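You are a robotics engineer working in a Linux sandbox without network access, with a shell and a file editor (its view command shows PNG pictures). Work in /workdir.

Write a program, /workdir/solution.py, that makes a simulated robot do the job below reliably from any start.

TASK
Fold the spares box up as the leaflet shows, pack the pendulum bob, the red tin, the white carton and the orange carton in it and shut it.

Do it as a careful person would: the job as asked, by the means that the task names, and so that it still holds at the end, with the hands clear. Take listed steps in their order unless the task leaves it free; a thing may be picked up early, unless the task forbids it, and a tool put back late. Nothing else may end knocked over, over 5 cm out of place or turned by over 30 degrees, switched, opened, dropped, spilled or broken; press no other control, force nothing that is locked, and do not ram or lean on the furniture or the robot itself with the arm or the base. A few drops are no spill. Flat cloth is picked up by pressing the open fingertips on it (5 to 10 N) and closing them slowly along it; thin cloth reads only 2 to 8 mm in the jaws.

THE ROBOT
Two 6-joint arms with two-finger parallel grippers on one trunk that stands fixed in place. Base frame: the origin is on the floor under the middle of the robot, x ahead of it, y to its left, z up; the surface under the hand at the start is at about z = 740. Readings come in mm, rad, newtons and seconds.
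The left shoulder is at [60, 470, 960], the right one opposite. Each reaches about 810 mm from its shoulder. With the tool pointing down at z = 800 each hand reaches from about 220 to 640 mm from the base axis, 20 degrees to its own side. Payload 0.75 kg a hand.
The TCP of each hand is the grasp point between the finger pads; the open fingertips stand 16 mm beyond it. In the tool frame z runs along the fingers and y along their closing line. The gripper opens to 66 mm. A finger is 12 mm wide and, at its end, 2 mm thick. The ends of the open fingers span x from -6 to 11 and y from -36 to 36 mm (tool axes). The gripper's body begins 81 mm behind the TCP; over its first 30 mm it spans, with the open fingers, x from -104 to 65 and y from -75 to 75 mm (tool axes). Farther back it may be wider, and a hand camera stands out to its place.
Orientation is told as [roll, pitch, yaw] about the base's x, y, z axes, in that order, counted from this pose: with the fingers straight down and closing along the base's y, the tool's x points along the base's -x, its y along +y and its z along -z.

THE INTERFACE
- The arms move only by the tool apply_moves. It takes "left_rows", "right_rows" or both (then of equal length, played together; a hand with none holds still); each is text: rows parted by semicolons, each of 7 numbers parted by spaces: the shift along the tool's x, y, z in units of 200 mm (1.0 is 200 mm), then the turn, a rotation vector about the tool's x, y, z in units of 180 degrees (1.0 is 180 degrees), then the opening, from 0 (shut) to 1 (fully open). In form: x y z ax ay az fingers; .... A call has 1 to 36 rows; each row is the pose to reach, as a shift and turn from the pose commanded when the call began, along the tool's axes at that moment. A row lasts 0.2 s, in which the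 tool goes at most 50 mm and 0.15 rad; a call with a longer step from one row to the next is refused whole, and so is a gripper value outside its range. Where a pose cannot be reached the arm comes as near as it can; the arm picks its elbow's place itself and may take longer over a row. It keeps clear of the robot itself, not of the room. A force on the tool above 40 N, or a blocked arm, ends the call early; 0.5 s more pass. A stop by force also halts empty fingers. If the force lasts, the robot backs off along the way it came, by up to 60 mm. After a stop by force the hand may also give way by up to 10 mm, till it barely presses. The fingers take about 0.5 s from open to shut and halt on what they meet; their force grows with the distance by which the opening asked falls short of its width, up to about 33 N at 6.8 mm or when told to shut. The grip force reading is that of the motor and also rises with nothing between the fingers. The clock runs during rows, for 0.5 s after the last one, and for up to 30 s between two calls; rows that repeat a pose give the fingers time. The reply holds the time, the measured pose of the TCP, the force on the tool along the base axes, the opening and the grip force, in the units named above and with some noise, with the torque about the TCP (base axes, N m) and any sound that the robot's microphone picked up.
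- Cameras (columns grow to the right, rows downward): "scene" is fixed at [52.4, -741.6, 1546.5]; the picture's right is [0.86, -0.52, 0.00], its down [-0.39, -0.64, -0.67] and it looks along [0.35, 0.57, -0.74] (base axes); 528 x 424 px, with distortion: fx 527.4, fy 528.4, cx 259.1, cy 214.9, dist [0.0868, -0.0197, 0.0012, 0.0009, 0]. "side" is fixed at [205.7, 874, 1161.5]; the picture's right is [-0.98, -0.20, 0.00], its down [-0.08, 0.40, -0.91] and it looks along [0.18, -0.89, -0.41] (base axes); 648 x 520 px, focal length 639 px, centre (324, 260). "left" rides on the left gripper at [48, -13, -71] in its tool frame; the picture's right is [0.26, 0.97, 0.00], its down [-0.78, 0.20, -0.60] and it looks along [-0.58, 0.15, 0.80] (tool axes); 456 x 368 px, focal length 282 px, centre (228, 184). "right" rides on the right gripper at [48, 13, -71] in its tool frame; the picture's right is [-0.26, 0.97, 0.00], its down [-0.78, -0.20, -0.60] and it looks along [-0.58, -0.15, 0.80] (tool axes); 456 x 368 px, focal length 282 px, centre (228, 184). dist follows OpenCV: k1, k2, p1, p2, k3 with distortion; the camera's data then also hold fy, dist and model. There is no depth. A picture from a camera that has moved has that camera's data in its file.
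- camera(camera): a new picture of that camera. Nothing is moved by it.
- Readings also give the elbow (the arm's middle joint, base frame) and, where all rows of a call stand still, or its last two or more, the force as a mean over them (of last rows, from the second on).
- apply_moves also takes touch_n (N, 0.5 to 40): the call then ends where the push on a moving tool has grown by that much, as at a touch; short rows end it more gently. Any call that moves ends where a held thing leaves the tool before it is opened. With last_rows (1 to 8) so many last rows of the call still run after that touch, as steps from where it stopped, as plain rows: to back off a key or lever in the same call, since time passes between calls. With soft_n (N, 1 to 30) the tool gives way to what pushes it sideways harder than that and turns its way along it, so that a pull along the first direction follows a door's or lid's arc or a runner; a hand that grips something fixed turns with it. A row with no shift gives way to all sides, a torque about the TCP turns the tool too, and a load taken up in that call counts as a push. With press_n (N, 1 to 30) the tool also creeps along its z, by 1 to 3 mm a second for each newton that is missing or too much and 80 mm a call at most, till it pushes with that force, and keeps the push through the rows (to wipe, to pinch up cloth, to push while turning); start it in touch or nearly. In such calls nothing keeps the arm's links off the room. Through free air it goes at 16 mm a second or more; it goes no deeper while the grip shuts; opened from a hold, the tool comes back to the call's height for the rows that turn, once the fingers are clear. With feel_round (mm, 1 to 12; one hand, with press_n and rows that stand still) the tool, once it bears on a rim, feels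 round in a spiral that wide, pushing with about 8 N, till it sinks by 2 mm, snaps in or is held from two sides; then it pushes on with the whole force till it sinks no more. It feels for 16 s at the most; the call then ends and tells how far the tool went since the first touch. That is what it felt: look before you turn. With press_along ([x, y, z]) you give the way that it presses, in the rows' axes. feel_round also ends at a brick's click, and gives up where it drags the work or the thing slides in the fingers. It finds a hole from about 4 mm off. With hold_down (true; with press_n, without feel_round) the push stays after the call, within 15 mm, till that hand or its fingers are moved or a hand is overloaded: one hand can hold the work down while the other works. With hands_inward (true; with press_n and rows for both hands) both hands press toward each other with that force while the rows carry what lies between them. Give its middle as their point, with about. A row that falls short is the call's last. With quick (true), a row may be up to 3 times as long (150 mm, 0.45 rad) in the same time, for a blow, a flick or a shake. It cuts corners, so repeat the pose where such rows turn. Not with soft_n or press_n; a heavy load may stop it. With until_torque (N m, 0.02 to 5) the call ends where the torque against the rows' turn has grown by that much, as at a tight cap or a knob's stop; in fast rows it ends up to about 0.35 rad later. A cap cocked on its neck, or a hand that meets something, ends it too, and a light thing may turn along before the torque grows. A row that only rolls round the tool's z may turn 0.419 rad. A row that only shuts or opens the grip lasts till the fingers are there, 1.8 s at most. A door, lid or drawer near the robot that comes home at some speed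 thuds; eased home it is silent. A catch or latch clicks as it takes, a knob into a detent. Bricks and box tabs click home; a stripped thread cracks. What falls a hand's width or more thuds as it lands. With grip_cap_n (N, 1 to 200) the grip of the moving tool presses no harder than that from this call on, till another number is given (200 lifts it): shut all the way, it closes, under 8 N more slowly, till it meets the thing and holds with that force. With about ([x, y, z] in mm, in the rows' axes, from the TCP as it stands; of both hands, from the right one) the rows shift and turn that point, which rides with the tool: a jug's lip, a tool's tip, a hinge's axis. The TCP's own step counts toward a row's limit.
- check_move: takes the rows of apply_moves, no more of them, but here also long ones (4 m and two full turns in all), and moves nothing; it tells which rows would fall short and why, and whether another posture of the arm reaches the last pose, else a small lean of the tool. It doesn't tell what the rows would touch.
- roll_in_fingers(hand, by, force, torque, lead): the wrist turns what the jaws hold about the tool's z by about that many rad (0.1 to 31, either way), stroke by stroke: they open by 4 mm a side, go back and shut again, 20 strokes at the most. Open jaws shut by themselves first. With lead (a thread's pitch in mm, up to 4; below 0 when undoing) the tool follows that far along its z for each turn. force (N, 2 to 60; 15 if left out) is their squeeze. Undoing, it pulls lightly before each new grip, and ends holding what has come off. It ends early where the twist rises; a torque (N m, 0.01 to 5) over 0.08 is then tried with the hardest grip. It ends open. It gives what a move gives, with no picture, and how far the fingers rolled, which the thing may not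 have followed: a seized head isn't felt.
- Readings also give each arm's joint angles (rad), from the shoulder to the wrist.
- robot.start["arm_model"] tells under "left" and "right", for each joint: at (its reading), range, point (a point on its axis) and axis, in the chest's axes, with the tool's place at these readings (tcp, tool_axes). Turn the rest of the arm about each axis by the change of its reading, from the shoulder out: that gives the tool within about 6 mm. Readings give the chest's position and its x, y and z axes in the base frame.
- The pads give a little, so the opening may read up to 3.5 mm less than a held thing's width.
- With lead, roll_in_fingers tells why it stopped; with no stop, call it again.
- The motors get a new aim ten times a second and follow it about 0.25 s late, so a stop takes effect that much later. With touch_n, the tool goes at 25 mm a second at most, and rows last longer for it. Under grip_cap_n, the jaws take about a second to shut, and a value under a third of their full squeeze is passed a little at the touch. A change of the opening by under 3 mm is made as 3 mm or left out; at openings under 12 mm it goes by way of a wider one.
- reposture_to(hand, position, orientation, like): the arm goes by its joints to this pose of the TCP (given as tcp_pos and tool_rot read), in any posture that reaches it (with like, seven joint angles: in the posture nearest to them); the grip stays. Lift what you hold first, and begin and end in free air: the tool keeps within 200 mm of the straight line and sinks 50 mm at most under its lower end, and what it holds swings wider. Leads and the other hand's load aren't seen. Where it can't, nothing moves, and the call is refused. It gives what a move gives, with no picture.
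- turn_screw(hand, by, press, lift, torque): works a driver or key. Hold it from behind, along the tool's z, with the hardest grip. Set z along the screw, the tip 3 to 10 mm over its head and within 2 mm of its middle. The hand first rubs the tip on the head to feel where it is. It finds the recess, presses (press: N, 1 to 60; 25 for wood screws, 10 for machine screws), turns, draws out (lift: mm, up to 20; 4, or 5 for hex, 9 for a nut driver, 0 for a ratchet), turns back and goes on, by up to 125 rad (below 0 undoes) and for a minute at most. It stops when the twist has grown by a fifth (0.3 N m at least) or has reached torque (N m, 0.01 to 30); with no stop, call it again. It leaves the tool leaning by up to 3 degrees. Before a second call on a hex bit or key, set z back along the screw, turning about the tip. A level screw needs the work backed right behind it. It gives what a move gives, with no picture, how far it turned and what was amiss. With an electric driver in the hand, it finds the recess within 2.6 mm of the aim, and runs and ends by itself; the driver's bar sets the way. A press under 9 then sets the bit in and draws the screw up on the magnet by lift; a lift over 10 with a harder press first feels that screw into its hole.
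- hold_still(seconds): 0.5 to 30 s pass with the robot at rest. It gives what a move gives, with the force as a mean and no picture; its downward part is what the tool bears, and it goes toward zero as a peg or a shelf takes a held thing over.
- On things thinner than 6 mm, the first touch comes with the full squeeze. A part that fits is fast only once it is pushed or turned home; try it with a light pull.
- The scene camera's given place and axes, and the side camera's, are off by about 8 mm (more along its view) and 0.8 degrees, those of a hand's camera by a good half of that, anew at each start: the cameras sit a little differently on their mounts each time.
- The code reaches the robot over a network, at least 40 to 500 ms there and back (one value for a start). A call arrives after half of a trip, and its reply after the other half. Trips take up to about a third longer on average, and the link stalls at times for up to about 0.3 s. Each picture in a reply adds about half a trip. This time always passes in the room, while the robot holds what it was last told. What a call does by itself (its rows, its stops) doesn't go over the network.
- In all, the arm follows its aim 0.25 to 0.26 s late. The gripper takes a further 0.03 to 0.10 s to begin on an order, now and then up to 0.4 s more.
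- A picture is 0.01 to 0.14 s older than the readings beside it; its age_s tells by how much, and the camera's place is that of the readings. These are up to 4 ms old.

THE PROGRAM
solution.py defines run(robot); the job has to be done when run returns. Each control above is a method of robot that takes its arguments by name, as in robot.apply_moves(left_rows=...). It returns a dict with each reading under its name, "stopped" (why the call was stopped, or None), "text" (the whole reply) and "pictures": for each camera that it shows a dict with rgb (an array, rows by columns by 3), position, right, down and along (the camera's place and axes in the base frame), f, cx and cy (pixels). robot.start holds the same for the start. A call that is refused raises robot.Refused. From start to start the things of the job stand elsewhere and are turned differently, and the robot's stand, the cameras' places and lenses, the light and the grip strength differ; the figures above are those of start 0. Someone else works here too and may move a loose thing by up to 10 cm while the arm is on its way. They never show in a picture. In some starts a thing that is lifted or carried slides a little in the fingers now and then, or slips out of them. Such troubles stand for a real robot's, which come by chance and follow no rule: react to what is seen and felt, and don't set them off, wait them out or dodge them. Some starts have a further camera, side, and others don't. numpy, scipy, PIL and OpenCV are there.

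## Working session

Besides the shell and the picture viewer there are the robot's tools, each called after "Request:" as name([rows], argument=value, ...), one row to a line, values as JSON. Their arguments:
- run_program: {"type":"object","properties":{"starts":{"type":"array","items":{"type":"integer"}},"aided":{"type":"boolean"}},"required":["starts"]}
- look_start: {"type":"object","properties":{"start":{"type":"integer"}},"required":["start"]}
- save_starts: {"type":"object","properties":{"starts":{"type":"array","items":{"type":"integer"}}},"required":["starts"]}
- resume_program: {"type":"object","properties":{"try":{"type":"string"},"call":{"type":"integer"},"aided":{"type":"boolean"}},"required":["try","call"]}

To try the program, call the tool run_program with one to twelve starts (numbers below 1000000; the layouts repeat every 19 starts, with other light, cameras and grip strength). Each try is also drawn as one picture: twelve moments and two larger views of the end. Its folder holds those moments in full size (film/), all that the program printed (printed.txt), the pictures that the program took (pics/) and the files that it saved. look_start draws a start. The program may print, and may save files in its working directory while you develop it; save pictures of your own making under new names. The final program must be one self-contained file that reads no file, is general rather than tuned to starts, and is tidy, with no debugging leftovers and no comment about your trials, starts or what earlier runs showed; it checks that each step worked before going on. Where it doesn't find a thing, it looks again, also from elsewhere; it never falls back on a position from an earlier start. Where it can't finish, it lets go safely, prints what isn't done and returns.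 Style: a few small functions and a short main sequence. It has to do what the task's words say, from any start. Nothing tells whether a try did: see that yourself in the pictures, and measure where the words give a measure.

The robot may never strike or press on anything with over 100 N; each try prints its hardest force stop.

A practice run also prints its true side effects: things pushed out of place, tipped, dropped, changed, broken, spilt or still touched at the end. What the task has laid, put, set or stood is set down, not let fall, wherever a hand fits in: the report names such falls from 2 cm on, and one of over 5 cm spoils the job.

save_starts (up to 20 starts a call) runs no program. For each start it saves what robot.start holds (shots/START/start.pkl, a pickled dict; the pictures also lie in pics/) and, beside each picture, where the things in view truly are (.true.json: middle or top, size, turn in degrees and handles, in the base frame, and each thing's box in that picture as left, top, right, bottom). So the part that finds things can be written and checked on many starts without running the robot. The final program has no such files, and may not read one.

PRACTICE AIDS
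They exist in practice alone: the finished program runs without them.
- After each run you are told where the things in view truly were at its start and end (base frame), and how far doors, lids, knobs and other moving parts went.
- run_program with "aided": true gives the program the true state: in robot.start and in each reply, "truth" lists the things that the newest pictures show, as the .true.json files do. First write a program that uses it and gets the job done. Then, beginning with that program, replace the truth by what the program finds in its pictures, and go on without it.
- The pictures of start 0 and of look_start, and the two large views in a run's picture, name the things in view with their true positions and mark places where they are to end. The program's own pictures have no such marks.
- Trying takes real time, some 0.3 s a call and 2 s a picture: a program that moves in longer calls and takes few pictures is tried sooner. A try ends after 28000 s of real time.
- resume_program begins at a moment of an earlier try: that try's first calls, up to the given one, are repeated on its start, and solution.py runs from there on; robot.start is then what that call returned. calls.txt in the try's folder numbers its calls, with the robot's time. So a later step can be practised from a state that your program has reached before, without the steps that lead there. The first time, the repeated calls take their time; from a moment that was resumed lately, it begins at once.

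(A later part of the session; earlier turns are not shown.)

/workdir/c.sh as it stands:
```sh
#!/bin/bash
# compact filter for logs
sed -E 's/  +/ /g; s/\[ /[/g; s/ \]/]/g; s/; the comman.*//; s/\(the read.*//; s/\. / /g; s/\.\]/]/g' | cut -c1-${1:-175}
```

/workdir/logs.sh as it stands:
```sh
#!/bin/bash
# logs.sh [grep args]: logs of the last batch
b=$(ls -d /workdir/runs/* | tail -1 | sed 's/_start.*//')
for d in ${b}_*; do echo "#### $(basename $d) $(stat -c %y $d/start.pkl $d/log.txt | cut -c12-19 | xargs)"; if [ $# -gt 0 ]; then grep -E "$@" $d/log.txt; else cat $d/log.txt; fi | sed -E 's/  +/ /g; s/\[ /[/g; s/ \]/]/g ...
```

Request:
run_program(starts=[19,20,21,22,23,24,25,26,27,28], aided=true)

```text
start 19: the program ran to its end; ended at 1797 s after 711 calls; force stops 1, the hardest at 40 N; side effects: none; picture: runs/096_start19/film.png
truly, at the start (base frame, mm): spares box middle [402.0, -218.0, 741.0], turned -168.0 degrees; pendulum bob middle [257.0, 120.0, 749.0], turned -18.0 degrees; spares box inside top [402.0, -220.0, 743.0], turned -168.0 degrees; red tin middle [537.0, -63.0, 749.0], turned -157.0 degrees; white carton middle [275.0, 397.0, 749.0], turned 56.0 degrees; orange carton middle [395.0, 53.0, 750.0], turned -81.0 degrees; spares box right side middle [293.0, -242.0, 741.0], turned to 0.0 degrees (shut 90.0, open 0.0); spares box front wall middle [378.0, -109.0, 741.0], turned to -0.0 degrees (shut 90.0, open 0.0); spares box right front ear middle [269.0, -132.0, 741.0], turned to -0.0 degrees (shut 90.0, open 0.0); spares box back wall middle [425.0, -327.0, 741.0], turned to -0.0 degrees (shut 90.0, open 0.0); spares box wall top middle [372.0, -82.0, 741.0], turned to -0.0 degrees (shut 90.0, open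 0.0); spares box right back ear middle [317.0, -350.0, 741.0], turned to 0.0 degrees (shut 90.0, open 0.0); spares box inner wall middle [366.0, -55.0, 741.0], turned to 0.0 degrees (shut 90.0, open 0.0); spares box left side middle [510.0, -194.0, 741.0], turned to 0.0 degrees (shut 90.0, open 0.0); spares box left front ear middle [486.0, -85.0, 741.0], turned to -0.0 degrees (shut 90.0, open 0.0); spares box left back ear middle [534.0, -303.0, 741.0], turned to 0.0 degrees (shut 90.0, open 0.0)
truly, at the end (base frame, mm): spares box middle [365.0, 48.0, 741.0], turned -178.0 degrees; pendulum bob middle [329.0, 80.0, 752.0], turned 1.0 degrees; spares box inside top [365.0, 46.0, 743.0], turned -178.0 degrees; red tin middle [395.0, 88.0, 752.0], turned -113.0 degrees; white carton middle [407.0, 15.0, 752.0], turned -87.0 degrees; orange carton middle [335.0, 4.0, 753.0], turned -88.0 degrees; pendulum spider middle [402.0, 330.0, 765.0], turned -92.0 degrees; yellow carton middle [260.0, -635.0, 750.0], turned -10.0 degrees; green carton middle [400.0, -640.0, 749.0], turned 7.0 degrees; hour two tile middle [460.0, 570.0, 745.0], turned -95.0 degrees; spares box wall top middle [362.0, 132.0, 791.0], turned to 85.2 degrees (shut 90.0, open 0.0); gilt bezel ring middle [570.0, 395.0, 748.0], turned -90.0 degrees; spares box front wall middle [362.0, 135.0, 766.0], turned to 89.4 degrees (shut 90.0, open 0.0); spares box right front ear middle [305.0, 130.0, 766.0], turned to 89.6 degrees (shut 90.0, open 0.0); spares box inner wall middle [363.0, 128.0, 767.0], turned to 93.9 degrees (shut 90.0, open 0.0); spares box lid flap middle [363.0, 123.0, 765.0], turned to 85.3 degrees (shut 90.0, open 0.0)
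truly, parts that move: spares box right side turns from 90 (shut) to 0 (open) degrees: 0 at the start, 0 to 139.4 on the way, 89.6 at the end; spares box front wall turns from 90 (shut) to 0 (open) degrees: -0 at the start, -0.5 to 91.6 on the way, 89.4 at the end; spares box right front ear turns from 90 (shut) to 0 (open) degrees: -0 at the start, -10.2 to 153.8 on the way, 89.6 at the end; spares box back wall turns from 90 (shut) to 0 (open) degrees: -0 at the start, -0.3 to 90.5 on the way, 87.5 at the end; spares box wall top turns from 90 (shut) to 0 (open) degrees: -0 at the start, -0.1 to 97.9 on the way, 85.2 at the end; spares box right back ear turns from 90 (shut) to 0 (open) degrees: 0 at the start, -10.1 to 152.2 on the way, 89.4 at the end; spares box inner wall turns from 90 (shut) to 0 (open) degrees: 0 at the start, 0 to 108.1 on the way, 93.9 at the end; spares box left side turns from 90 (shut) to 0 (open) degrees: 0 at the start, 0 to 139.7 on the way, 89.6 at the end

start 20: the program ran to its end; ended at 207 s after 108 calls; force stops 0; side effects: none; picture: runs/096_start20/film.png
truly, at the start (base frame, mm): spares box middle [284.0, -177.0, 741.0], turned 170.0 degrees; pendulum bob middle [260.0, 118.0, 749.0], turned 139.0 degrees; spares box inside top [284.0, -179.0, 743.0], turned 170.0 degrees; red tin middle [515.0, 25.0, 749.0], turned 68.0 degrees; white carton middle [407.0, 439.0, 749.0], turned -94.0 degrees; orange carton middle [442.0, 173.0, 750.0], turned 11.0 degrees; pendulum spider middle [402.0, 330.0, 765.0], turned -92.0 degrees; spares box front wall middle [303.0, -68.0, 741.0], turned to -0.0 degrees (shut 90.0, open 0.0); spares box wall top middle [308.0, -40.0, 741.0], turned to -0.0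 degrees (shut 90.0, open 0.0); spares box inner wall middle [313.0, -13.0, 741.0], turned to -0.0 degrees (shut 90.0, open 0.0); spares box right front ear middle [194.0, -47.0, 741.0], turned to -0.0 degrees (shut 90.0, open 0.0); gilt bezel ring middle [570.0, 395.0, 748.0], turned -90.0 degrees; spares box left front ear middle [413.0, -86.0, 741.0], turned to -0.0 degrees (shut 90.0, open 0.0); spares box right side middle [174.0, -158.0, 741.0], turned to 0.0 degrees (shut 90.0, open 0.0); spares box left side middle [393.0, -197.0, 741.0], turned to 0.0 degrees (shut 90.0, open 0.0); spares box back wall middle [264.0, -287.0, 741.0], turned to -0.0 degrees (shut 90.0, open 0.0)
truly, at the end (base frame, mm): spares box middle [284.0, -177.0, 741.0], turned 170.0 degrees; pendulum bob middle [260.0, 118.0, 749.0], turned 139.0 degrees; spares box inside top [284.0, -179.0, 743.0], turned 170.0 degrees; red tin middle [515.0, 25.0, 749.0], turned 68.0 degrees; white carton middle [407.0, 439.0, 749.0], turned -94.0 degrees; orange carton middle [442.0, 173.0, 750.0], turned 11.0 degrees; spares box wall top middle [308.0, -40.0, 741.0], turned to -0.0 degrees (shut 90.0, open 0.0); spares box inner wall middle [313.0, -13.0, 741.0], turned to -0.0 degrees (shut 90.0, open 0.0); spares box front wall middle [303.0, -68.0, 741.0], turned to -0.0 degrees (shut 90.0, open 0.0); spares box right front ear middle [194.0, -47.0, 741.0], turned to -0.0 degrees (shut 90.0, open 0.0); spares box left front ear middle [413.0, -86.0, 741.0], turned to -0.0 degrees (shut 90.0, open 0.0); yellow carton middle [260.0, -635.0, 750.0], turned -10.0 degrees; spares box lid flap middle [228.0, -491.0, 741.0], turned to 0.0 degrees (shut 90.0, open 0.0); green carton middle [400.0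, -640.0, 749.0], turned 7.0 degrees; spares box right side middle [174.0, -158.0, 741.0], turned to 0.0 degrees (shut 90.0, open 0.0); spares box left side middle [393.0, -197.0, 741.0], turned to 0.0 degrees (shut 90.0, open 0.0)
truly, parts that move: spares box front wall turns from 90 (shut) to 0 (open) degrees: -0 at the start, -0 to -0 on the way, -0 at the end; spares box wall top turns from 90 (shut) to 0 (open) degrees: -0 at the start, -0 to -0 on the way, -0 at the end; spares box inner wall turns from 90 (shut) to 0 (open) degrees: -0 at the start, -0 to -0 on the way, -0 at the end; spares box right front ear turns from 90 (shut) to 0 (open) degrees: -0 at the start, -0 to -0 on the way, -0 at the end; spares box left front ear turns from 90 (shut) to 0 (open) degrees: -0 at the start, -0 to -0 on the way, -0 at the end; spares box right side turns from 90 (shut) to 0 (open) degrees: 0 at the start, 0 to 0 on the way, 0 at the end; spares box left side turns from 90 (shut) to 0 (open) degrees: 0 at the start, 0 to 0 on the way, 0 at the end; spares box back wall turns from 90 (shut) to 0 (open) degrees: -0 at the start, -0 to -0 on the way, -0 at the end

start 21: the program ran to its end; ended at 780 s after 340 calls; force stops 0; side effects: none; picture: runs/096_start21/film.png
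truly, at the start (base frame, mm): spares box middle [366.0, -196.0, 741.0], turned 145.0 degrees; pendulum bob middle [309.0, 168.0, 749.0], turned -81.0 degrees; spares box inside top [365.0, -198.0, 743.0], turned 145.0 degrees; red tin middle [414.0, 107.0, 749.0], turned -20.0 degrees; white carton middle [368.0, 372.0, 749.0], turned 79.0 degrees; orange carton middle [664.0, 173.0, 750.0], turned -105.0 degrees; spares box right front ear middle [339.0, -41.0, 741.0], turned to -0.0 degrees (shut 90.0, open 0.0); pendulum spider middle [452.0, 380.0, 765.0], turned -92.0 degrees; spares box right side middle [275.0, -133.0, 741.0], turned to 0.0 degrees (shut 90.0, open 0.0); spares box front wall middle [429.0, -105.0, 741.0], turned to -0.0 degrees (shut 90.0, open 0.0); spares box wall top middle [445.0, -82.0, 741.0], turned to -0.0 degrees (shut 90.0, open 0.0); spares box inner wall middle [461.0, -59.0, 741.0], turned to -0.0 degrees (shut 90.0, open 0.0); spares box right back ear middle [212.0, -224.0, 741.0], turned to 0.0 degrees (shut 90.0, open 0.0); spares box left front ear middle [521.0, -167.0, 741.0], turned to -0.0 degrees (shut 90.0, open 0.0); spares box back wall middle [303.0, -288.0, 741.0], turned to -0.0 degrees (shut 90.0, open 0.0); spares box left side middle [457.0, -260.0, 741.0], turned to 0.0 degrees (shut 90.0, open 0.0)
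truly, at the end (base frame, mm): spares box middle [366.0, -196.0, 741.0], turned 145.0 degrees; pendulum bob middle [318.0, 458.0, 749.0], turned -31.0 degrees; spares box inside top [365.0, -198.0, 743.0], turned 145.0 degrees; red tin middle [412.0, 474.0, 749.0], turned 26.0 degrees; white carton middle [368.0, 372.0, 749.0], turned 79.0 degrees; orange carton middle [664.0, 173.0, 750.0], turned -105.0 degrees; yellow carton middle [310.0, -585.0, 750.0], turned -10.0 degrees; spares box inner wall middle [461.0, -59.0, 741.0], turned to -0.0 degrees (shut 90.0, open 0.0); spares box wall top middle [445.0, -82.0, 741.0], turned to -0.0 degrees (shut 90.0, open 0.0); spares box right front ear middle [339.0, -41.0, 741.0], turned to -0.0 degrees (shut 90.0, open 0.0); spares box left lid wing middle [324.0, -435.0, 741.0], turned to 0.0 degrees (shut 90.0, open 0.0); green carton middle [450.0, -590.0, 749.0], turned 7.0 degrees; pendulum spider middle [452.0, 380.0, 765.0], turned -92.0 degrees; spares box front wall middle [429.0, -105.0, 741.0], turned to -0.0 degrees (shut 90.0, open 0.0); spares box lid flap middle [185.0, -459.0, 741.0], turned to 0.0 degrees (shut 90.0, open 0.0); spares box lid middle [242.0, -375.0, 741.0], turned to -0.0 degrees (shut 90.0, open 0.0)
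truly, parts that move: spares box right front ear turns from 90 (shut) to 0 (open) degrees: -0 at the start, -0 to -0 on the way, -0 at the end; spares box right side turns from 90 (shut) to 0 (open) degrees: 0 at the start, 0 to 0 on the way, 0 at the end; spares box front wall turns from 90 (shut) to 0 (open) degrees: -0 at the start, -0 to -0 on the way, -0 at the end; spares box wall top turns from 90 (shut) to 0 (open) degrees: -0 at the start, -0 to -0 on the way, -0 at the end; spares box inner wall turns from 90 (shut) to 0 (open) degrees: -0 at the start, -0 to -0 on the way, -0 at the end; spares box right back ear turns from 90 (shut) to 0 (open) degrees: 0 at the start, 0 to 0 on the way, 0 at the end; spares box left front ear turns from 90 (shut) to 0 (open) degrees: -0 at the start, -0 to -0 on the way, -0 at the end; spares box back wall turns from 90 (shut) to 0 (open) degrees: -0 at the start, -0 to -0 on the way, -0 at the end

start 22: the program ran to its end; ended at 1548 s after 746 calls; force stops 0; side effects: none; picture: runs/096_start22/film.png
truly, at the start (base frame, mm): spares box middle [390.0, -164.0, 741.0], turned 164.0 degrees; pendulum bob middle [472.0, 149.0, 749.0], turned -8.0 degrees; spares box inside top [390.0, -165.0, 743.0], turned 164.0 degrees; red tin middle [422.0, 54.0, 749.0], turned -123.0 degrees; white carton middle [388.0, 319.0, 749.0], turned -88.0 degrees; orange carton middle [637.0, 106.0, 750.0], turned -164.0 degrees; spares box right side middle [283.0, -133.0, 741.0], turned to 0.0 degrees (shut 90.0, open 0.0); spares box front wall middle [421.0, -57.0, 741.0], turned to -0.0 degrees (shut 90.0, open 0.0); spares box back wall middle [360.0, -271.0, 741.0], turned to -0.0 degrees (shut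 90.0, open 0.0); spares box left side middle [497.0, -194.0, 741.0], turned to 0.0 degrees (shut 90.0, open 0.0); spares box wall top middle [428.0, -30.0, 741.0], turned to -0.0 degrees (shut 90.0, open 0.0); spares box right front ear middle [314.0, -25.0, 741.0], turned to -0.0 degrees (shut 90.0, open 0.0); spares box right back ear middle [253.0, -240.0, 741.0], turned to 0.0 degrees (shut 90.0, open 0.0); spares box left front ear middle [528.0, -86.0, 741.0], turned to -0.0 degrees (shut 90.0, open 0.0); spares box inner wall middle [436.0, -3.0, 741.0], turned to 0.0 degrees (shut 90.0, open 0.0); spares box left back ear middle [467.0, -300.0, 741.0], turned to 0.0 degrees (shut 90.0, open 0.0)
truly, at the end (base frame, mm): spares box middle [362.0, -96.0, 741.0], turned -176.0 degrees; pendulum bob middle [309.0, 338.0, 749.0], turned 1.0 degrees; spares box inside top [362.0, -97.0, 743.0], turned -176.0 degrees; red tin middle [309.0, 451.0, 749.0], turned -79.0 degrees; white carton middle [388.0, 319.0, 749.0], turned -88.0 degrees; orange carton middle [409.0, 429.0, 750.0], turned -163.0 degrees; spares box inner wall middle [355.0, -1.0, 796.0], turned to 72.4 degrees (shut 90.0, open 0.0); spares box wall top middle [353.0, 21.0, 784.0], turned to 33.1 degrees (shut 90.0, open 0.0); spares box right front ear middle [296.0, -13.0, 769.0], turned to 82.7 degrees (shut 90.0, open 0.0); spares box front wall middle [354.0, 6.0, 761.0], turned to 51.7 degrees (shut 90.0, open 0.0); spares box right side middle [273.0, -102.0, 766.0], turned to 84.1 degrees (shut 90.0, open 0.0); yellow carton middle [310.0, -635.0, 750.0], turned -10.0 degrees; spares box left front ear middle [415.0, -6.0, 769.0], turned to 85.3 degrees (shut 90.0, open 0.0); spares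 box right back ear middle [306.0, -190.0, 769.0], turned to 76.3 degrees (shut 90.0, open 0.0); spares box left side middle [451.0, -89.0, 766.0], turned to 84.5 degrees (shut 90.0, open 0.0); green carton middle [450.0, -640.0, 749.0], turned 7.0 degrees
truly, parts that move: spares box right side turns from 90 (shut) to 0 (open) degrees: 0 at the start, 0 to 140.8 on the way, 84.1 at the end; spares box front wall turns from 90 (shut) to 0 (open) degrees: -0 at the start, -0.3 to 90.5 on the way, 51.7 at the end; spares box back wall turns from 90 (shut) to 0 (open) degrees: -0 at the start, -0.7 to 0.3 on the way, 0 at the end; spares box left side turns from 90 (shut) to 0 (open) degrees: 0 at the start, 0 to 141 on the way, 84.5 at the end; spares box wall top turns from 90 (shut) to 0 (open) degrees: -0 at the start, -0.3 to 59.6 on the way, 33.1 at the end; spares box right front ear turns from 90 (shut) to 0 (open) degrees: -0 at the start, -13 to 152.7 on the way, 82.7 at the end; spares box right back ear turns from 90 (shut) to 0 (open) degrees: 0 at the start, -13 to 152.2 on the way, 76.3 at the end; spares box left front ear turns from 90 (shut) to 0 (open) degrees: -0 at the start, -13.5 to 160.9 on the way, 85.3 at the end

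start 23: the program ran to its end; ended at 1116 s after 487 calls; force stops 1, the hardest at 40 N; side effects: none; picture: runs/096_start23/film.png
truly, at the start (base frame, mm): spares box middle [392.0, -188.0, 741.0], turned 166.0 degrees; pendulum bob middle [412.0, 52.0, 749.0], turned -23.0 degrees; spares box inside top [392.0, -190.0, 743.0], turned 166.0 degrees; red tin middle [299.0, 163.0, 749.0], turned 131.0 degrees; white carton middle [269.0, 313.0, 749.0], turned 23.0 degrees; orange carton middle [610.0, 190.0, 750.0], turned -41.0 degrees; spares box right front ear middle [311.0, -53.0, 741.0], turned to -0.0 degrees (shut 90.0, open 0.0); pendulum spider middle [402.0, 330.0, 765.0], turned -92.0 degrees; spares box inner wall middle [432.0, -26.0, 741.0], turned to 0.0 degrees (shut 90.0, open 0.0); spares box right side middle [284.0, -162.0, 741.0], turned to 0.0 degrees (shut 90.0, open 0.0); spares box wall top middle [425.0, -53.0, 741.0], turned to -0.0 degrees (shut 90.0, open 0.0); spares box front wall middle [419.0, -80.0, 741.0], turned to -0.0 degrees (shut 90.0, open 0.0); spares box right back ear middle [258.0, -270.0, 741.0], turned to 0.0 degrees (shut 90.0, open 0.0); spares box back wall middle [366.0, -296.0, 741.0], turned to -0.0 degrees (shut 90.0, open 0.0); spares box left front ear middle [527.0, -105.0, 741.0], turned to -0.0 degrees (shut 90.0, open 0.0); spares box left side middle [500.0, -215.0, 741.0], turned to 0.0 degrees (shut 90.0, open 0.0)
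truly, at the end (base frame, mm): spares box middle [361.0, -56.0, 741.0], turned -180.0 degrees; pendulum bob middle [362.0, 495.0, 749.0], turned 30.0 degrees; spares box inside top [361.0, -58.0, 743.0], turned -180.0 degrees; red tin middle [308.0, 409.0, 749.0], turned 169.0 degrees; white carton middle [269.0, 313.0, 749.0], turned 23.0 degrees; orange carton middle [406.0, 410.0, 750.0], turned -25.0 degrees; spares box lid flap middle [361.0, -345.0, 853.0], turned to 0.0 degrees (shut 90.0, open 0.0); spares box right lid wing middle [260.0, -262.0, 800.0], turned to 0.4 degrees (shut 90.0, open 0.0); spares box lid middle [361.0, -259.0, 799.0], turned to 16.2 degrees (shut 90.0, open 0.0); pendulum spider middle [402.0, 330.0, 765.0], turned -92.0 degrees; spares box left lid wing middle [462.0, -261.0, 801.0], turned to 0.8 degrees (shut 90.0, open 0.0); spares box right back ear middle [301.0, -145.0, 767.0], turned to 77.8 degrees (shut 90.0, open 0.0); spares box back wall middle [361.0, -166.0, 748.0], turned to 16.0 degrees (shut 90.0, open 0.0); spares box left back ear middle [421.0, -145.0, 767.0], turned to 78.6 degrees (shut 90.0, open 0.0); hour two tile middle [460.0, 570.0, 745.0], turned -95.0 degrees; gilt bezel ring middle [570.0, 395.0, 748.0], turned -90.0 degrees
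truly, parts that move: spares box right front ear turns from 90 (shut) to 0 (open) degrees: -0 at the start, -7.2 to 152.1 on the way, 89.6 at the end; spares box inner wall turns from 90 (shut) to 0 (open) degrees: 0 at the start, 0 to 107.9 on the way, 96.2 at the end; spares box right side turns from 90 (shut) to 0 (open) degrees: 0 at the start, 0 to 138 on the way, 88.8 at the end; spares box wall top turns from 90 (shut) to 0 (open) degrees: -0 at the start, -0.3 to 113.9 on the way, 82.9 at the end; spares box front wall turns from 90 (shut) to 0 (open) degrees: -0 at the start, -0.3 to 90.5 on the way, 89.5 at the end; spares box right back ear turns from 90 (shut) to 0 (open) degrees: 0 at the start, -7.2 to 151.6 on the way, 77.8 at the end; spares box back wall turns from 90 (shut) to 0 (open) degrees: -0 at the start, -0.2 to 25 on the way, 16 at the end; spares box left front ear turns from 90 (shut) to 0 (open) degrees: -0 at the start, -12.3 to 157.2 on the way, 89.6 at the end

start 24: the program ran to its end; ended at 1833 s after 717 calls; force stops 0; side effects: none; picture: runs/096_start24/film.png
truly, at the start (base frame, mm): spares box middle [405.0, -245.0, 741.0], turned 160.0 degrees; pendulum bob middle [571.0, 120.0, 749.0], turned 107.0 degrees; spares box inside top [404.0, -247.0, 743.0], turned 160.0 degrees; red tin middle [412.0, 6.0, 749.0], turned 73.0 degrees; white carton middle [256.0, 392.0, 749.0], turned 94.0 degrees; orange carton middle [501.0, 24.0, 750.0], turned -166.0 degrees; pendulum spider middle [452.0, 280.0, 765.0], turned -92.0 degrees; spares box back wall middle [368.0, -350.0, 741.0], turned to -0.0 degrees (shut 90.0, open 0.0); spares box left side middle [510.0, -282.0, 741.0], turned to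 0.0 degrees (shut 90.0, open 0.0); spares box right side middle [300.0, -208.0, 741.0], turned to 0.0 degrees (shut 90.0, open 0.0); spares box front wall middle [442.0, -140.0, 741.0], turned to -0.0 degrees (shut 90.0, open 0.0); spares box right front ear middle [338.0, -102.0, 741.0], turned to -0.0 degrees (shut 90.0, open 0.0); spares box wall top middle [452.0, -114.0, 741.0], turned to -0.0 degrees (shut 90.0, open 0.0); spares box left back ear middle [472.0, -387.0, 741.0], turned to 0.0 degrees (shut 90.0, open 0.0); spares box right back ear middle [263.0, -312.0, 741.0], turned to 0.0 degrees (shut 90.0, open 0.0); spares box inner wall middle [461.0, -88.0, 741.0], turned to 0.0 degrees (shut 90.0, open 0.0)
truly, at the end (base frame, mm): spares box middle [379.0, 47.0, 741.0], turned -180.0 degrees; pendulum bob middle [346.0, 82.0, 752.0], turned -3.0 degrees; spares box inside top [379.0, 45.0, 743.0], turned -180.0 degrees; red tin middle [409.0, 87.0, 752.0], turned 91.0 degrees; white carton middle [422.0, 18.0, 752.0], turned 89.0 degrees; orange carton middle [347.0, -1.0, 753.0], turned 90.0 degrees; yellow carton middle [310.0, -685.0, 750.0], turned -10.0 degrees; green carton middle [450.0, -690.0, 749.0], turned 7.0 degrees; hour two tile middle [510.0, 520.0, 745.0], turned -95.0 degrees; spares box wall top middle [379.0, 131.0, 791.0], turned to 88.5 degrees (shut 90.0, open 0.0); spares box right front ear middle [321.0, 130.0, 766.0], turned to 89.6 degrees (shut 90.0, open 0.0); spares box front wall middle [379.0, 134.0, 766.0], turned to 89.4 degrees (shut 90.0, open 0.0); spares box lid flap middle [379.0, 122.0, 774.0], turned to 87.9 degrees (shut 90.0, open 0.0); spares box inner wall middle [379.0, 127.0, 767.0], turned to 90.7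 degrees (shut 90.0, open 0.0); spares box left front ear middle [436.0, 130.0, 766.0], turned to 89.6 degrees (shut 90.0, open 0.0); hour one tile middle [510.0, 605.0, 745.0], turned -71.0 degrees
truly, parts that move: spares box back wall turns from 90 (shut) to 0 (open) degrees: -0 at the start, -0.7 to 90.6 on the way, 87.3 at the end; spares box left side turns from 90 (shut) to 0 (open) degrees: 0 at the start, 0 to 138.1 on the way, 89.5 at the end; spares box right side turns from 90 (shut) to 0 (open) degrees: 0 at the start, 0 to 138.5 on the way, 89.5 at the end; spares box front wall turns from 90 (shut) to 0 (open) degrees: -0 at the start, -0.4 to 91 on the way, 89.4 at the end; spares box right front ear turns from 90 (shut) to 0 (open) degrees: -0 at the start, -8.2 to 151 on the way, 89.6 at the end; spares box wall top turns from 90 (shut) to 0 (open) degrees: -0 at the start, -0.7 to 110.1 on the way, 88.5 at the end; spares box left back ear turns from 90 (shut) to 0 (open) degrees: 0 at the start, -7.4 to 154.5 on the way, 89.4 at the end; spares box right back ear turns from 90 (shut) to 0 (open) degrees: 0 at the start, -8.2 to 152.5 on the way, 89.4 at the end

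start 25: the program ran to its end; ended at 1950 s after 783 calls; force stops 0; side effects: none; picture: runs/096_start25/film.png
truly, at the start (base frame, mm): spares box middle [322.0, -224.0, 741.0], turned 172.0 degrees; pendulum bob middle [443.0, 155.0, 749.0], turned -95.0 degrees; spares box inside top [322.0, -226.0, 743.0], turned 172.0 degrees; red tin middle [434.0, 32.0, 749.0], turned 100.0 degrees; white carton middle [341.0, 229.0, 749.0], turned -121.0 degrees; orange carton middle [530.0, 36.0, 750.0], turned 83.0 degrees; pendulum spider middle [452.0, 280.0, 765.0], turned -92.0 degrees; spares box inner wall middle [344.0, -59.0, 741.0], turned to -0.0 degrees (shut 90.0, open 0.0); spares box wall top middle [340.0, -86.0, 741.0], turned to -0.0 degrees (shut 90.0, open 0.0); spares box left side middle [432.0, -239.0, 741.0], turned to 0.0 degrees (shut 90.0, open 0.0); spares box front wall middle [336.0, -114.0, 741.0], turned to -0.0 degrees (shut 90.0, open 0.0); spares box right front ear middle [227.0, -98.0, 741.0], turned to -0.0 degrees (shut 90.0, open 0.0); spares box left front ear middle [447.0, -127.0, 741.0], turned to -0.0 degrees (shut 90.0, open 0.0); spares box back wall middle [307.0, -334.0, 741.0], turned to -0.0 degrees (shut 90.0, open 0.0); spares box right side middle [212.0, -210.0, 741.0], turned to -0.0 degrees (shut 90.0, open 0.0); spares box left back ear middle [417.0, -348.0, 741.0], turned to 0.0 degrees (shut 90.0, open 0.0)
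truly, at the end (base frame, mm): spares box middle [367.0, -95.0, 741.0], turned -178.0 degrees; pendulum bob middle [318.0, 370.0, 749.0], turned -80.0 degrees; spares box inside top [367.0, -97.0, 743.0], turned -178.0 degrees; red tin middle [331.0, 470.0, 749.0], turned 150.0 degrees; white carton middle [331.0, 270.0, 749.0], turned -116.0 degrees; orange carton middle [409.0, 392.0, 750.0], turned 112.0 degrees; spares box inner wall middle [363.0, 0.0, 796.0], turned to 72.2 degrees (shut 90.0, open 0.0); spares box wall top middle [363.0, 22.0, 784.0], turned to 33.6 degrees (shut 90.0, open 0.0); spares box right front ear middle [304.0, -11.0, 769.0], turned to 82.5 degrees (shut 90.0, open 0.0); spares box right side middle [278.0, -99.0, 766.0], turned to 83.8 degrees (shut 90.0, open 0.0); spares box front wall middle [363.0, 6.0, 761.0], turned to 51.8 degrees (shut 90.0, open 0.0); yellow carton middle [310.0, -685.0, 750.0], turned -10.0 degrees; spares box left front ear middle [424.0, -8.0, 769.0], turned to 85.9 degrees (shut 90.0, open 0.0); spares box right back ear middle [308.0, -186.0, 769.0], turned to 78.7 degrees (shut 90.0, open 0.0); spares box left side middle [456.0, -92.0, 766.0], turned to 84.7 degrees (shut 90.0, open 0.0); spares box lid flap middle [380.0, -414.0, 741.0], turned to 0.0 degrees (shut 90.0, open 0.0)
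truly, parts that move: spares box inner wall turns from 90 (shut) to 0 (open) degrees: -0 at the start, -0 to 120.6 on the way, 72.2 at the end; spares box wall top turns from 90 (shut) to 0 (open) degrees: -0 at the start, -0.4 to 60.4 on the way, 33.6 at the end; spares box left side turns from 90 (shut) to 0 (open) degrees: 0 at the start, 0 to 141.3 on the way, 84.7 at the end; spares box front wall turns from 90 (shut) to 0 (open) degrees: -0 at the start, -0.7 to 90.5 on the way, 51.8 at the end; spares box right front ear turns from 90 (shut) to 0 (open) degrees: -0 at the start, -11.9 to 151.6 on the way, 82.5 at the end; spares box left front ear turns from 90 (shut) to 0 (open) degrees: -0 at the start, -14.1 to 160.5 on the way, 85.9 at the end; spares box back wall turns from 90 (shut) to 0 (open) degrees: -0 at the start, -0.6 to 0.2 on the way, 0.1 at the end; spares box right side turns from 90 (shut) to 0 (open) degrees: -0 at the start, -0 to 140.3 on the way, 83.8 at the end

start 26: the program ran to its end; ended at 243 s after 108 calls; force stops 0; side effects: none; picture: runs/096_start26/film.png
truly, at the start (base frame, mm): spares box middle [303.0, -228.0, 741.0], turned 157.0 degrees; pendulum bob middle [244.0, 44.0, 749.0], turned -139.0 degrees; spares box inside top [302.0, -230.0, 743.0], turned 157.0 degrees; red tin middle [601.0, 104.0, 749.0], turned -89.0 degrees; white carton middle [240.0, 269.0, 749.0], turned 116.0 degrees; orange carton middle [409.0, 41.0, 750.0], turned -79.0 degrees; spares box front wall middle [347.0, -126.0, 741.0], turned to -0.0 degrees (shut 90.0, open 0.0); spares box left front ear middle [449.0, -169.0, 741.0], turned to -0.0 degrees (shut 90.0, open 0.0); spares box wall top middle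 [358.0, -100.0, 741.0], turned to -0.0 degrees (shut 90.0, open 0.0); spares box left side middle [405.0, -272.0, 741.0], turned to -0.0 degrees (shut 90.0, open 0.0); spares box inner wall middle [368.0, -75.0, 741.0], turned to -0.0 degrees (shut 90.0, open 0.0); spares box right front ear middle [245.0, -82.0, 741.0], turned to -0.0 degrees (shut 90.0, open 0.0); spares box right side middle [201.0, -185.0, 741.0], turned to 0.0 degrees (shut 90.0, open 0.0); spares box back wall middle [259.0, -331.0, 741.0], turned to -0.0 degrees (shut 90.0, open 0.0); spares box left back ear middle [362.0, -374.0, 741.0], turned to 0.0 degrees (shut 90.0, open 0.0); spares box right back ear middle [157.0, -287.0, 741.0], turned to 0.0 degrees (shut 90.0, open 0.0)
truly, at the end (base frame, mm): spares box middle [303.0, -228.0, 741.0], turned 157.0 degrees; pendulum bob middle [244.0, 44.0, 749.0], turned -139.0 degrees; spares box inside top [302.0, -230.0, 743.0], turned 157.0 degrees; red tin middle [601.0, 104.0, 749.0], turned -89.0 degrees; white carton middle [240.0, 269.0, 749.0], turned 116.0 degrees; orange carton middle [409.0, 41.0, 750.0], turned -79.0 degrees; spares box wall top middle [358.0, -100.0, 741.0], turned to -0.0 degrees (shut 90.0, open 0.0); spares box inner wall middle [368.0, -75.0, 741.0], turned to -0.0 degrees (shut 90.0, open 0.0); spares box front wall middle [347.0, -126.0, 741.0], turned to -0.0 degrees (shut 90.0, open 0.0); spares box right front ear middle [245.0, -82.0, 741.0], turned to -0.0 degrees (shut 90.0, open 0.0); yellow carton middle [260.0, -635.0, 750.0], turned -10.0 degrees; spares box right side middle [201.0, -185.0, 741.0], turned to 0.0 degrees (shut 90.0, open 0.0); spares box left front ear middle [449.0, -169.0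, 741.0], turned to -0.0 degrees (shut 90.0, open 0.0); spares box left lid wing middle [309.0, -471.0, 741.0], turned to 0.0 degrees (shut 90.0, open 0.0); green carton middle [400.0, -640.0, 749.0], turned 7.0 degrees; spares box lid flap middle [178.0, -522.0, 741.0], turned to 0.0 degrees (shut 90.0, open 0.0)
truly, parts that move: spares box front wall turns from 90 (shut) to 0 (open) degrees: -0 at the start, -0 to -0 on the way, -0 at the end; spares box left front ear turns from 90 (shut) to 0 (open) degrees: -0 at the start, -0 to -0 on the way, -0 at the end; spares box wall top turns from 90 (shut) to 0 (open) degrees: -0 at the start, -0 to -0 on the way, -0 at the end; spares box left side turns from 90 (shut) to 0 (open) degrees: -0 at the start, -0 to -0 on the way, -0 at the end; spares box inner wall turns from 90 (shut) to 0 (open) degrees: -0 at the start, -0 to -0 on the way, -0 at the end; spares box right front ear turns from 90 (shut) to 0 (open) degrees: -0 at the start, -0 to -0 on the way, -0 at the end; spares box right side turns from 90 (shut) to 0 (open) degrees: 0 at the start, 0 to 0 on the way, 0 at the end; spares box back wall turns from 90 (shut) to 0 (open) degrees: -0 at the start, -0 to -0 on the way, -0 at the end

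start 27: the program ran to its end; ended at 284 s after 123 calls; force stops 3, the hardest at 40 N; side effects: none; picture: runs/096_start27/film.png
truly, at the start (base frame, mm): spares box middle [399.0, -339.0, 741.0], turned -151.0 degrees; pendulum bob middle [384.0, 22.0, 749.0], turned 1.0 degrees; spares box inside top [400.0, -340.0, 743.0], turned -151.0 degrees; red tin middle [521.0, 104.0, 749.0], turned -15.0 degrees; white carton middle [464.0, 318.0, 749.0], turned -97.0 degrees; orange carton middle [542.0, -63.0, 750.0], turned -20.0 degrees; spares box front wall middle [345.0, -241.0, 741.0], turned to -0.0 degrees (shut 90.0, open 0.0); spares box wall top middle [332.0, -217.0, 741.0], turned to -0.0 degrees (shut 90.0, open 0.0); spares box inner wall middle [319.0, -193.0, 741.0], turned to 0.0 degrees (shut 90.0, open 0.0); spares box right front ear middle [247.0, -293.0, 741.0], turned to -0.0 degrees (shut 90.0, open 0.0); spares box left front ear middle [442.0, -187.0, 741.0], turned to -0.0 degrees (shut 90.0, open 0.0); spares box right side middle [301.0, -392.0, 741.0], turned to 0.0 degrees (shut 90.0, open 0.0); spares box left side middle [496.0, -286.0, 741.0], turned to 0.0 degrees (shut 90.0, open 0.0); spares box back wall middle [452.0, -437.0, 741.0], turned to -0.0 degrees (shut 90.0, open 0.0); pendulum spider middle [502.0, 230.0, 765.0], turned -92.0 degrees; spares box right back ear middle [354.0, -489.0, 741.0], turned to 0.0 degrees (shut 90.0, open 0.0)
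truly, at the end (base frame, mm): spares box middle [399.0, -339.0, 741.0], turned -151.0 degrees; pendulum bob middle [323.0, 276.0, 749.0], turned 18.0 degrees; spares box inside top [400.0, -340.0, 743.0], turned -151.0 degrees; red tin middle [521.0, 104.0, 749.0], turned -15.0 degrees; white carton middle [464.0, 318.0, 749.0], turned -97.0 degrees; orange carton middle [542.0, -63.0, 750.0], turned -20.0 degrees; hour four tile middle [645.0, 555.0, 745.0], turned -112.0 degrees; hour five tile middle [730.0, 470.0, 745.0], turned -67.0 degrees; hour nine tile middle [645.0, 470.0, 745.0], turned -76.0 degrees; hour one tile middle [560.0, 555.0, 745.0], turned -71.0 degrees; hour two tile middle [560.0, 470.0, 745.0], turned -95.0 degrees; spares box right back ear middle [354.0, -489.0, 741.0], turned to 0.0 degrees (shut 90.0, open 0.0); spares box right lid wing middle [416.0, -581.0, 741.0], turned to 0.0 degrees (shut 90.0, open 0.0); gilt bezel ring middle [670.0, 295.0, 748.0], turned -90.0 degrees; yellow carton middle [360.0, -735.0, 750.0], turned -10.0 degrees; spares box right side middle [301.0, -392.0, 741.0], turned to 0.0 degrees (shut 90.0, open 0.0)
truly, parts that move: spares box front wall turns from 90 (shut) to 0 (open) degrees: -0 at the start, -0 to -0 on the way, -0 at the end; spares box wall top turns from 90 (shut) to 0 (open) degrees: -0 at the start, -0 to -0 on the way, -0 at the end; spares box inner wall turns from 90 (shut) to 0 (open) degrees: 0 at the start, 0 to 0 on the way, 0 at the end; spares box right front ear turns from 90 (shut) to 0 (open) degrees: -0 at the start, -0 to -0 on the way, -0 at the end; spares box left front ear turns from 90 (shut) to 0 (open) degrees: -0 at the start, -0 to -0 on the way, -0 at the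 end; spares box right side turns from 90 (shut) to 0 (open) degrees: 0 at the start, 0 to 0 on the way, 0 at the end; spares box left side turns from 90 (shut) to 0 (open) degrees: 0 at the start, 0 to 0 on the way, 0 at the end; spares box back wall turns from 90 (shut) to 0 (open) degrees: -0 at the start, -0 to -0 on the way, -0 at the end

start 28: the program ran to its end; ended at 351 s after 156 calls; force stops 0; side effects: none; picture: runs/096_start28/film.png
truly, at the start (base frame, mm): spares box middle [470.0, -302.0, 741.0], turned 166.0 degrees; pendulum bob middle [610.0, -37.0, 749.0], turned 49.0 degrees; spares box inside top [470.0, -304.0, 743.0], turned 166.0 degrees; red tin middle [394.0, -54.0, 749.0], turned -34.0 degrees; white carton middle [310.0, 267.0, 749.0], turned 104.0 degrees; orange carton middle [503.0, 56.0, 750.0], turned 85.0 degrees; spares box right front ear middle [389.0, -167.0, 741.0], turned to -0.0 degrees (shut 90.0, open 0.0); spares box right side middle [362.0, -276.0, 741.0], turned to 0.0 degrees (shut 90.0, open 0.0); spares box front wall middle [496.0, -194.0, 741.0], turned to -0.0 degrees (shut 90.0, open 0.0); spares box wall top middle [503.0, -167.0, 741.0], turned to -0.0 degrees (shut 90.0, open 0.0); spares box inner wall middle [509.0, -140.0, 741.0], turned to 0.0 degrees (shut 90.0, open 0.0); spares box right back ear middle [336.0, -384.0, 741.0], turned to 0.0 degrees (shut 90.0, open 0.0); spares box back wall middle [444.0, -410.0, 741.0], turned to -0.0 degrees (shut 90.0, open 0.0); spares box left front ear middle [605.0, -219.0, 741.0], turned to -0.0 degrees (shut 90.0, open 0.0); spares box left side middle [578.0, -328.0, 741.0], turned to 0.0 degrees (shut 90.0, open 0.0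); spares box right lid wing middle [320.0, -493.0, 741.0], turned to 0.0 degrees (shut 90.0, open 0.0)
truly, at the end (base frame, mm): spares box middle [470.0, -302.0, 741.0], turned 166.0 degrees; pendulum bob middle [705.0, -34.0, 749.0], turned 49.0 degrees; spares box inside top [470.0, -304.0, 743.0], turned 166.0 degrees; red tin middle [413.0, 424.0, 749.0], turned 17.0 degrees; white carton middle [310.0, 267.0, 749.0], turned 104.0 degrees; orange carton middle [393.0, 314.0, 750.0], turned 118.0 degrees; spares box front wall middle [496.0, -194.0, 741.0], turned to -0.0 degrees (shut 90.0, open 0.0); spares box wall top middle [503.0, -167.0, 741.0], turned to -0.0 degrees (shut 90.0, open 0.0); spares box inner wall middle [509.0, -140.0, 741.0], turned to 0.0 degrees (shut 90.0, open 0.0); spares box right front ear middle [389.0, -167.0, 741.0], turned to -0.0 degrees (shut 90.0, open 0.0); spares box right side middle [362.0, -276.0, 741.0], turned to 0.0 degrees (shut 90.0, open 0.0); spares box left front ear middle [605.0, -219.0, 741.0], turned to -0.0 degrees (shut 90.0, open 0.0); spares box left side middle [578.0, -328.0, 741.0], turned to 0.0 degrees (shut 90.0, open 0.0); spares box back wall middle [444.0, -410.0, 741.0], turned to -0.0 degrees (shut 90.0, open 0.0); pendulum spider middle [502.0, 230.0, 765.0], turned -92.0 degrees; spares box right back ear middle [336.0, -384.0, 741.0], turned to 0.0 degrees (shut 90.0, open 0.0)
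truly, parts that move: spares box right front ear turns from 90 (shut) to 0 (open) degrees: -0 at the start, -0 to -0 on the way, -0 at the end; spares box right side turns from 90 (shut) to 0 (open) degrees: 0 at the start, 0 to 0 on the way, 0 at the end; spares box front wall turns from 90 (shut) to 0 (open) degrees: -0 at the start, -0 to -0 on the way, -0 at the end; spares box wall top turns from 90 (shut) to 0 (open) degrees: -0 at the start, -0 to -0 on the way, -0 at the end; spares box inner wall turns from 90 (shut) to 0 (open) degrees: 0 at the start, 0 to 0 on the way, 0 at the end; spares box right back ear turns from 90 (shut) to 0 (open) degrees: 0 at the start, 0 to 0 on the way, 0 at the end; spares box back wall turns from 90 (shut) to 0 (open) degrees: -0 at the start, -0 to -0 on the way, -0 at the end; spares box left front ear turns from 90 (shut) to 0 (open) degrees: -0 at the start, -0 to -0 on the way, -0 at the end
```

```bash
cd /workdir; ./logs.sh 'STUCK|DONE|Error|!!|aside|cal |matched' | ./c.sh 150
```

```text
#### 096_start19 03:33:17 03:53:43
40 cal 16 0.8 G [-2.3 -1.2 0] -0.1
58 aside pendulum bob left [254 115] -> [370 430] lean 0 w55 cost 2
82 aside orange carton left [393 52] -> [310 310] lean 0 w45 cost 0
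105 aside red tin right [536 -65] -> [330 90] lean 20 w52 cost 20
130 aside red tin left [338 89] -> [370 530] lean 0 w52 cost 0
!! 243 STOP row 1 (right hand): the force on the tool passed its limit (array([275., -186., 765]), array([4., 4., 4]), [0.248, 0.799, -0.805])
!! 353 STOP row 10 (left hand): the held thing left the tool
!! 354 STOP row 3 (left hand): the held thing left the tool
!! 474 heard: click, click
!! 694 STOP row 4 (left hand): the held thing left the tool
ALL DONE
#### 096_start20 03:33:33 03:36:11
23 matched [90, 50, 109, 101, 96, 118, 79, 82]
40 matched [98, 117, 200, 127, 138, 153, 85, 89]
57 matched [92, 42, 111, 101, 90, 114, 82, 80]
74 matched [96, 116, 194, 123, 139, 154, 85, 88]
91 matched [92, 43, 109, 101, 90, 116, 79, 75]
108 matched [93, 116, 203, 137, 138, 149, 85, 86]
STUCK in calibrate_arms 108 the flat blank is not to be found
#### 096_start21 03:33:17 03:41:48
40 cal 15 17.8 G [-4.3 -1.7 0] 0.1
58 aside pendulum bob left [302 165] -> [310 450] lean 0 w55 cost 0
82 aside red tin left [411 104] -> [410 470] lean 0 w52 cost 0
STUCK in clear_table 340 the things could not be set aside
#### 096_start22 03:33:17 03:51:26
40 cal 16 1.6 G [0.7 1.1 0] -0.2
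58 aside pendulum bob left [472 142] -> [310 330] lean 0 w55 cost 0
82 aside red tin left [424 52] -> [310 450] lean 0 w52 cost 0
106 aside orange carton left [636 105] -> [430 90] lean 45 w45 cost 121
130 aside orange carton left [446 82] -> [410 430] lean 0 w45 cost 0
!! 476 STOP row 2 (left hand): the held thing left the tool
!! 588 STOP row 2 (left hand): the held thing left the tool
!! 682 STOP row 2 (left hand): the held thing left the tool
STUCK in fold_front 746 the inner wall has not clicked home
#### 096_start23 03:33:33 03:45:53
40 cal 16 0.9 G [6.2 0.7 0] -0.0
58 aside red tin left [305 162] -> [310 410] lean 0 w52 cost 0
82 aside pendulum bob left [416 47] -> [370 490] lean 0 w55 cost 1
106 aside orange carton left [614 191] -> [410 410] lean 10 w45 cost 68
!! 439 STOP row 2 (left hand): the held thing left the tool
!! 442 STOP row 1 (left hand): the held thing left the tool
!! 445 STOP row 1 (left hand): the held thing left the tool
!! 454 heard: click, click
!! 470 STOP row 24 (right hand): the force on the tool passed its limit (array([364., -192., 951]), array([-2., -2., 4]), [2.053, 1.365, -1.267])
STUCK in fold_tabs 487 the right hand cannot reach [478 -347 857]
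#### 096_start24 03:33:49 03:53:47
40 cal 16 0.9 G [-5.7 0.3 0] 0.3
58 aside red tin left [407 4] -> [330 270] lean 0 w52 cost 0
82 aside pendulum bob left [573 121] -> [350 370] lean 20 w55 cost 20
106 aside orange carton left [495 23] -> [350 470] lean 20 w45 cost 57
!! 157 STOP row 1 (right hand): the held thing left the tool
!! 176 STOP row 1 (right hand): the held thing left the tool
!! 362 STOP row 11 (left hand): the held thing left the tool
!! 462 STOP row 4 (left hand): the held thing left the tool
!! 471 heard: click, click
ALL DONE
#### 096_start25 03:33:32 03:54:58
23 matched [54, 93, 87, 79, 137, 135, 148, 113]
40 cal 10 1.6 G [1.9 3.4 0] 0.2
58 aside white carton left [340 231] -> [330 270] lean 0 w30 cost 2
82 aside pendulum bob left [437 158] -> [310 370] lean 0 w55 cost 0
103 aside pendulum bob left [479 86] -> [310 370] lean 0 w55 cost 2
127 aside red tin left [435 33] -> [330 470] lean 0 w52 cost 0
151 aside orange carton left [528 39] -> [410 50] lean 38 w45 cost 38
175 aside orange carton left [412 51] -> [410 390] lean 0 w45 cost 0
!! 366 STOP row 1 (right hand): the held thing left the tool
!! 513 STOP row 2 (left hand): the held thing left the tool
!! 516 STOP row 2 (left hand): the held thing left the tool
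!! 634 STOP row 2 (left hand): the held thing left the tool
STUCK in fold_front 783 the inner wall has not clicked home
#### 096_start26 03:33:17 03:36:08
40 matched [65, 146, 218, 71, 95, 91, 88, 99]
74 matched [48, 146, 214, 154, 97, 16, 84, 98]
108 matched [66, 144, 211, 156, 95, 15, 90, 95]
STUCK in calibrate_arms 108 the flat blank is not to be found
#### 096_start27 03:33:49 03:36:53
40 cal 16 14.9 G [5.6 1 0] -0.2
76 aside pendulum bob left [389 17] -> [330 270] lean 0 w55 cost 0
118 aside white carton left [719 551] -> [470 30] lean 30 w30 cost 174
!! 121 STOP row 3 (left hand): the force on the tool passed its limit a (array([715., 543., 768]), array([-4., -0., 5]), [-0.288, 0.668, 0.408])
!! 122 STOP row 5 (left hand): the force on the tool passed its limit a (array([713., 542., 770]), array([-19., -1., 3]), [-0.318, 0.616, 0.419])
!! 123 STOP row 5 (left hand): the force on the tool passed its limit a (array([714., 522., 775]), array([-16., -2., 4]), [-0.351, 0.59, 0.454])
STUCK in clear_table 123 the left arm is blocked
#### 096_start28 03:33:35 03:37:41
40 cal 16 24.7 G [-1 -0.2 0] 0.6
74 cal 16 4.8 G [-2.5 -2.4 0] 0.4
92 aside orange carton left [501 55] -> [390 310] lean 10 w45 cost 39
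116 aside red tin left [391 -56] -> [410 430] lean 20 w52 cost 20
139 aside pendulum bob right [612 -44] -> [510 50] lean 45 w55 cost 97
STUCK in clear_table 156 the pendulum bob is out of reach
```

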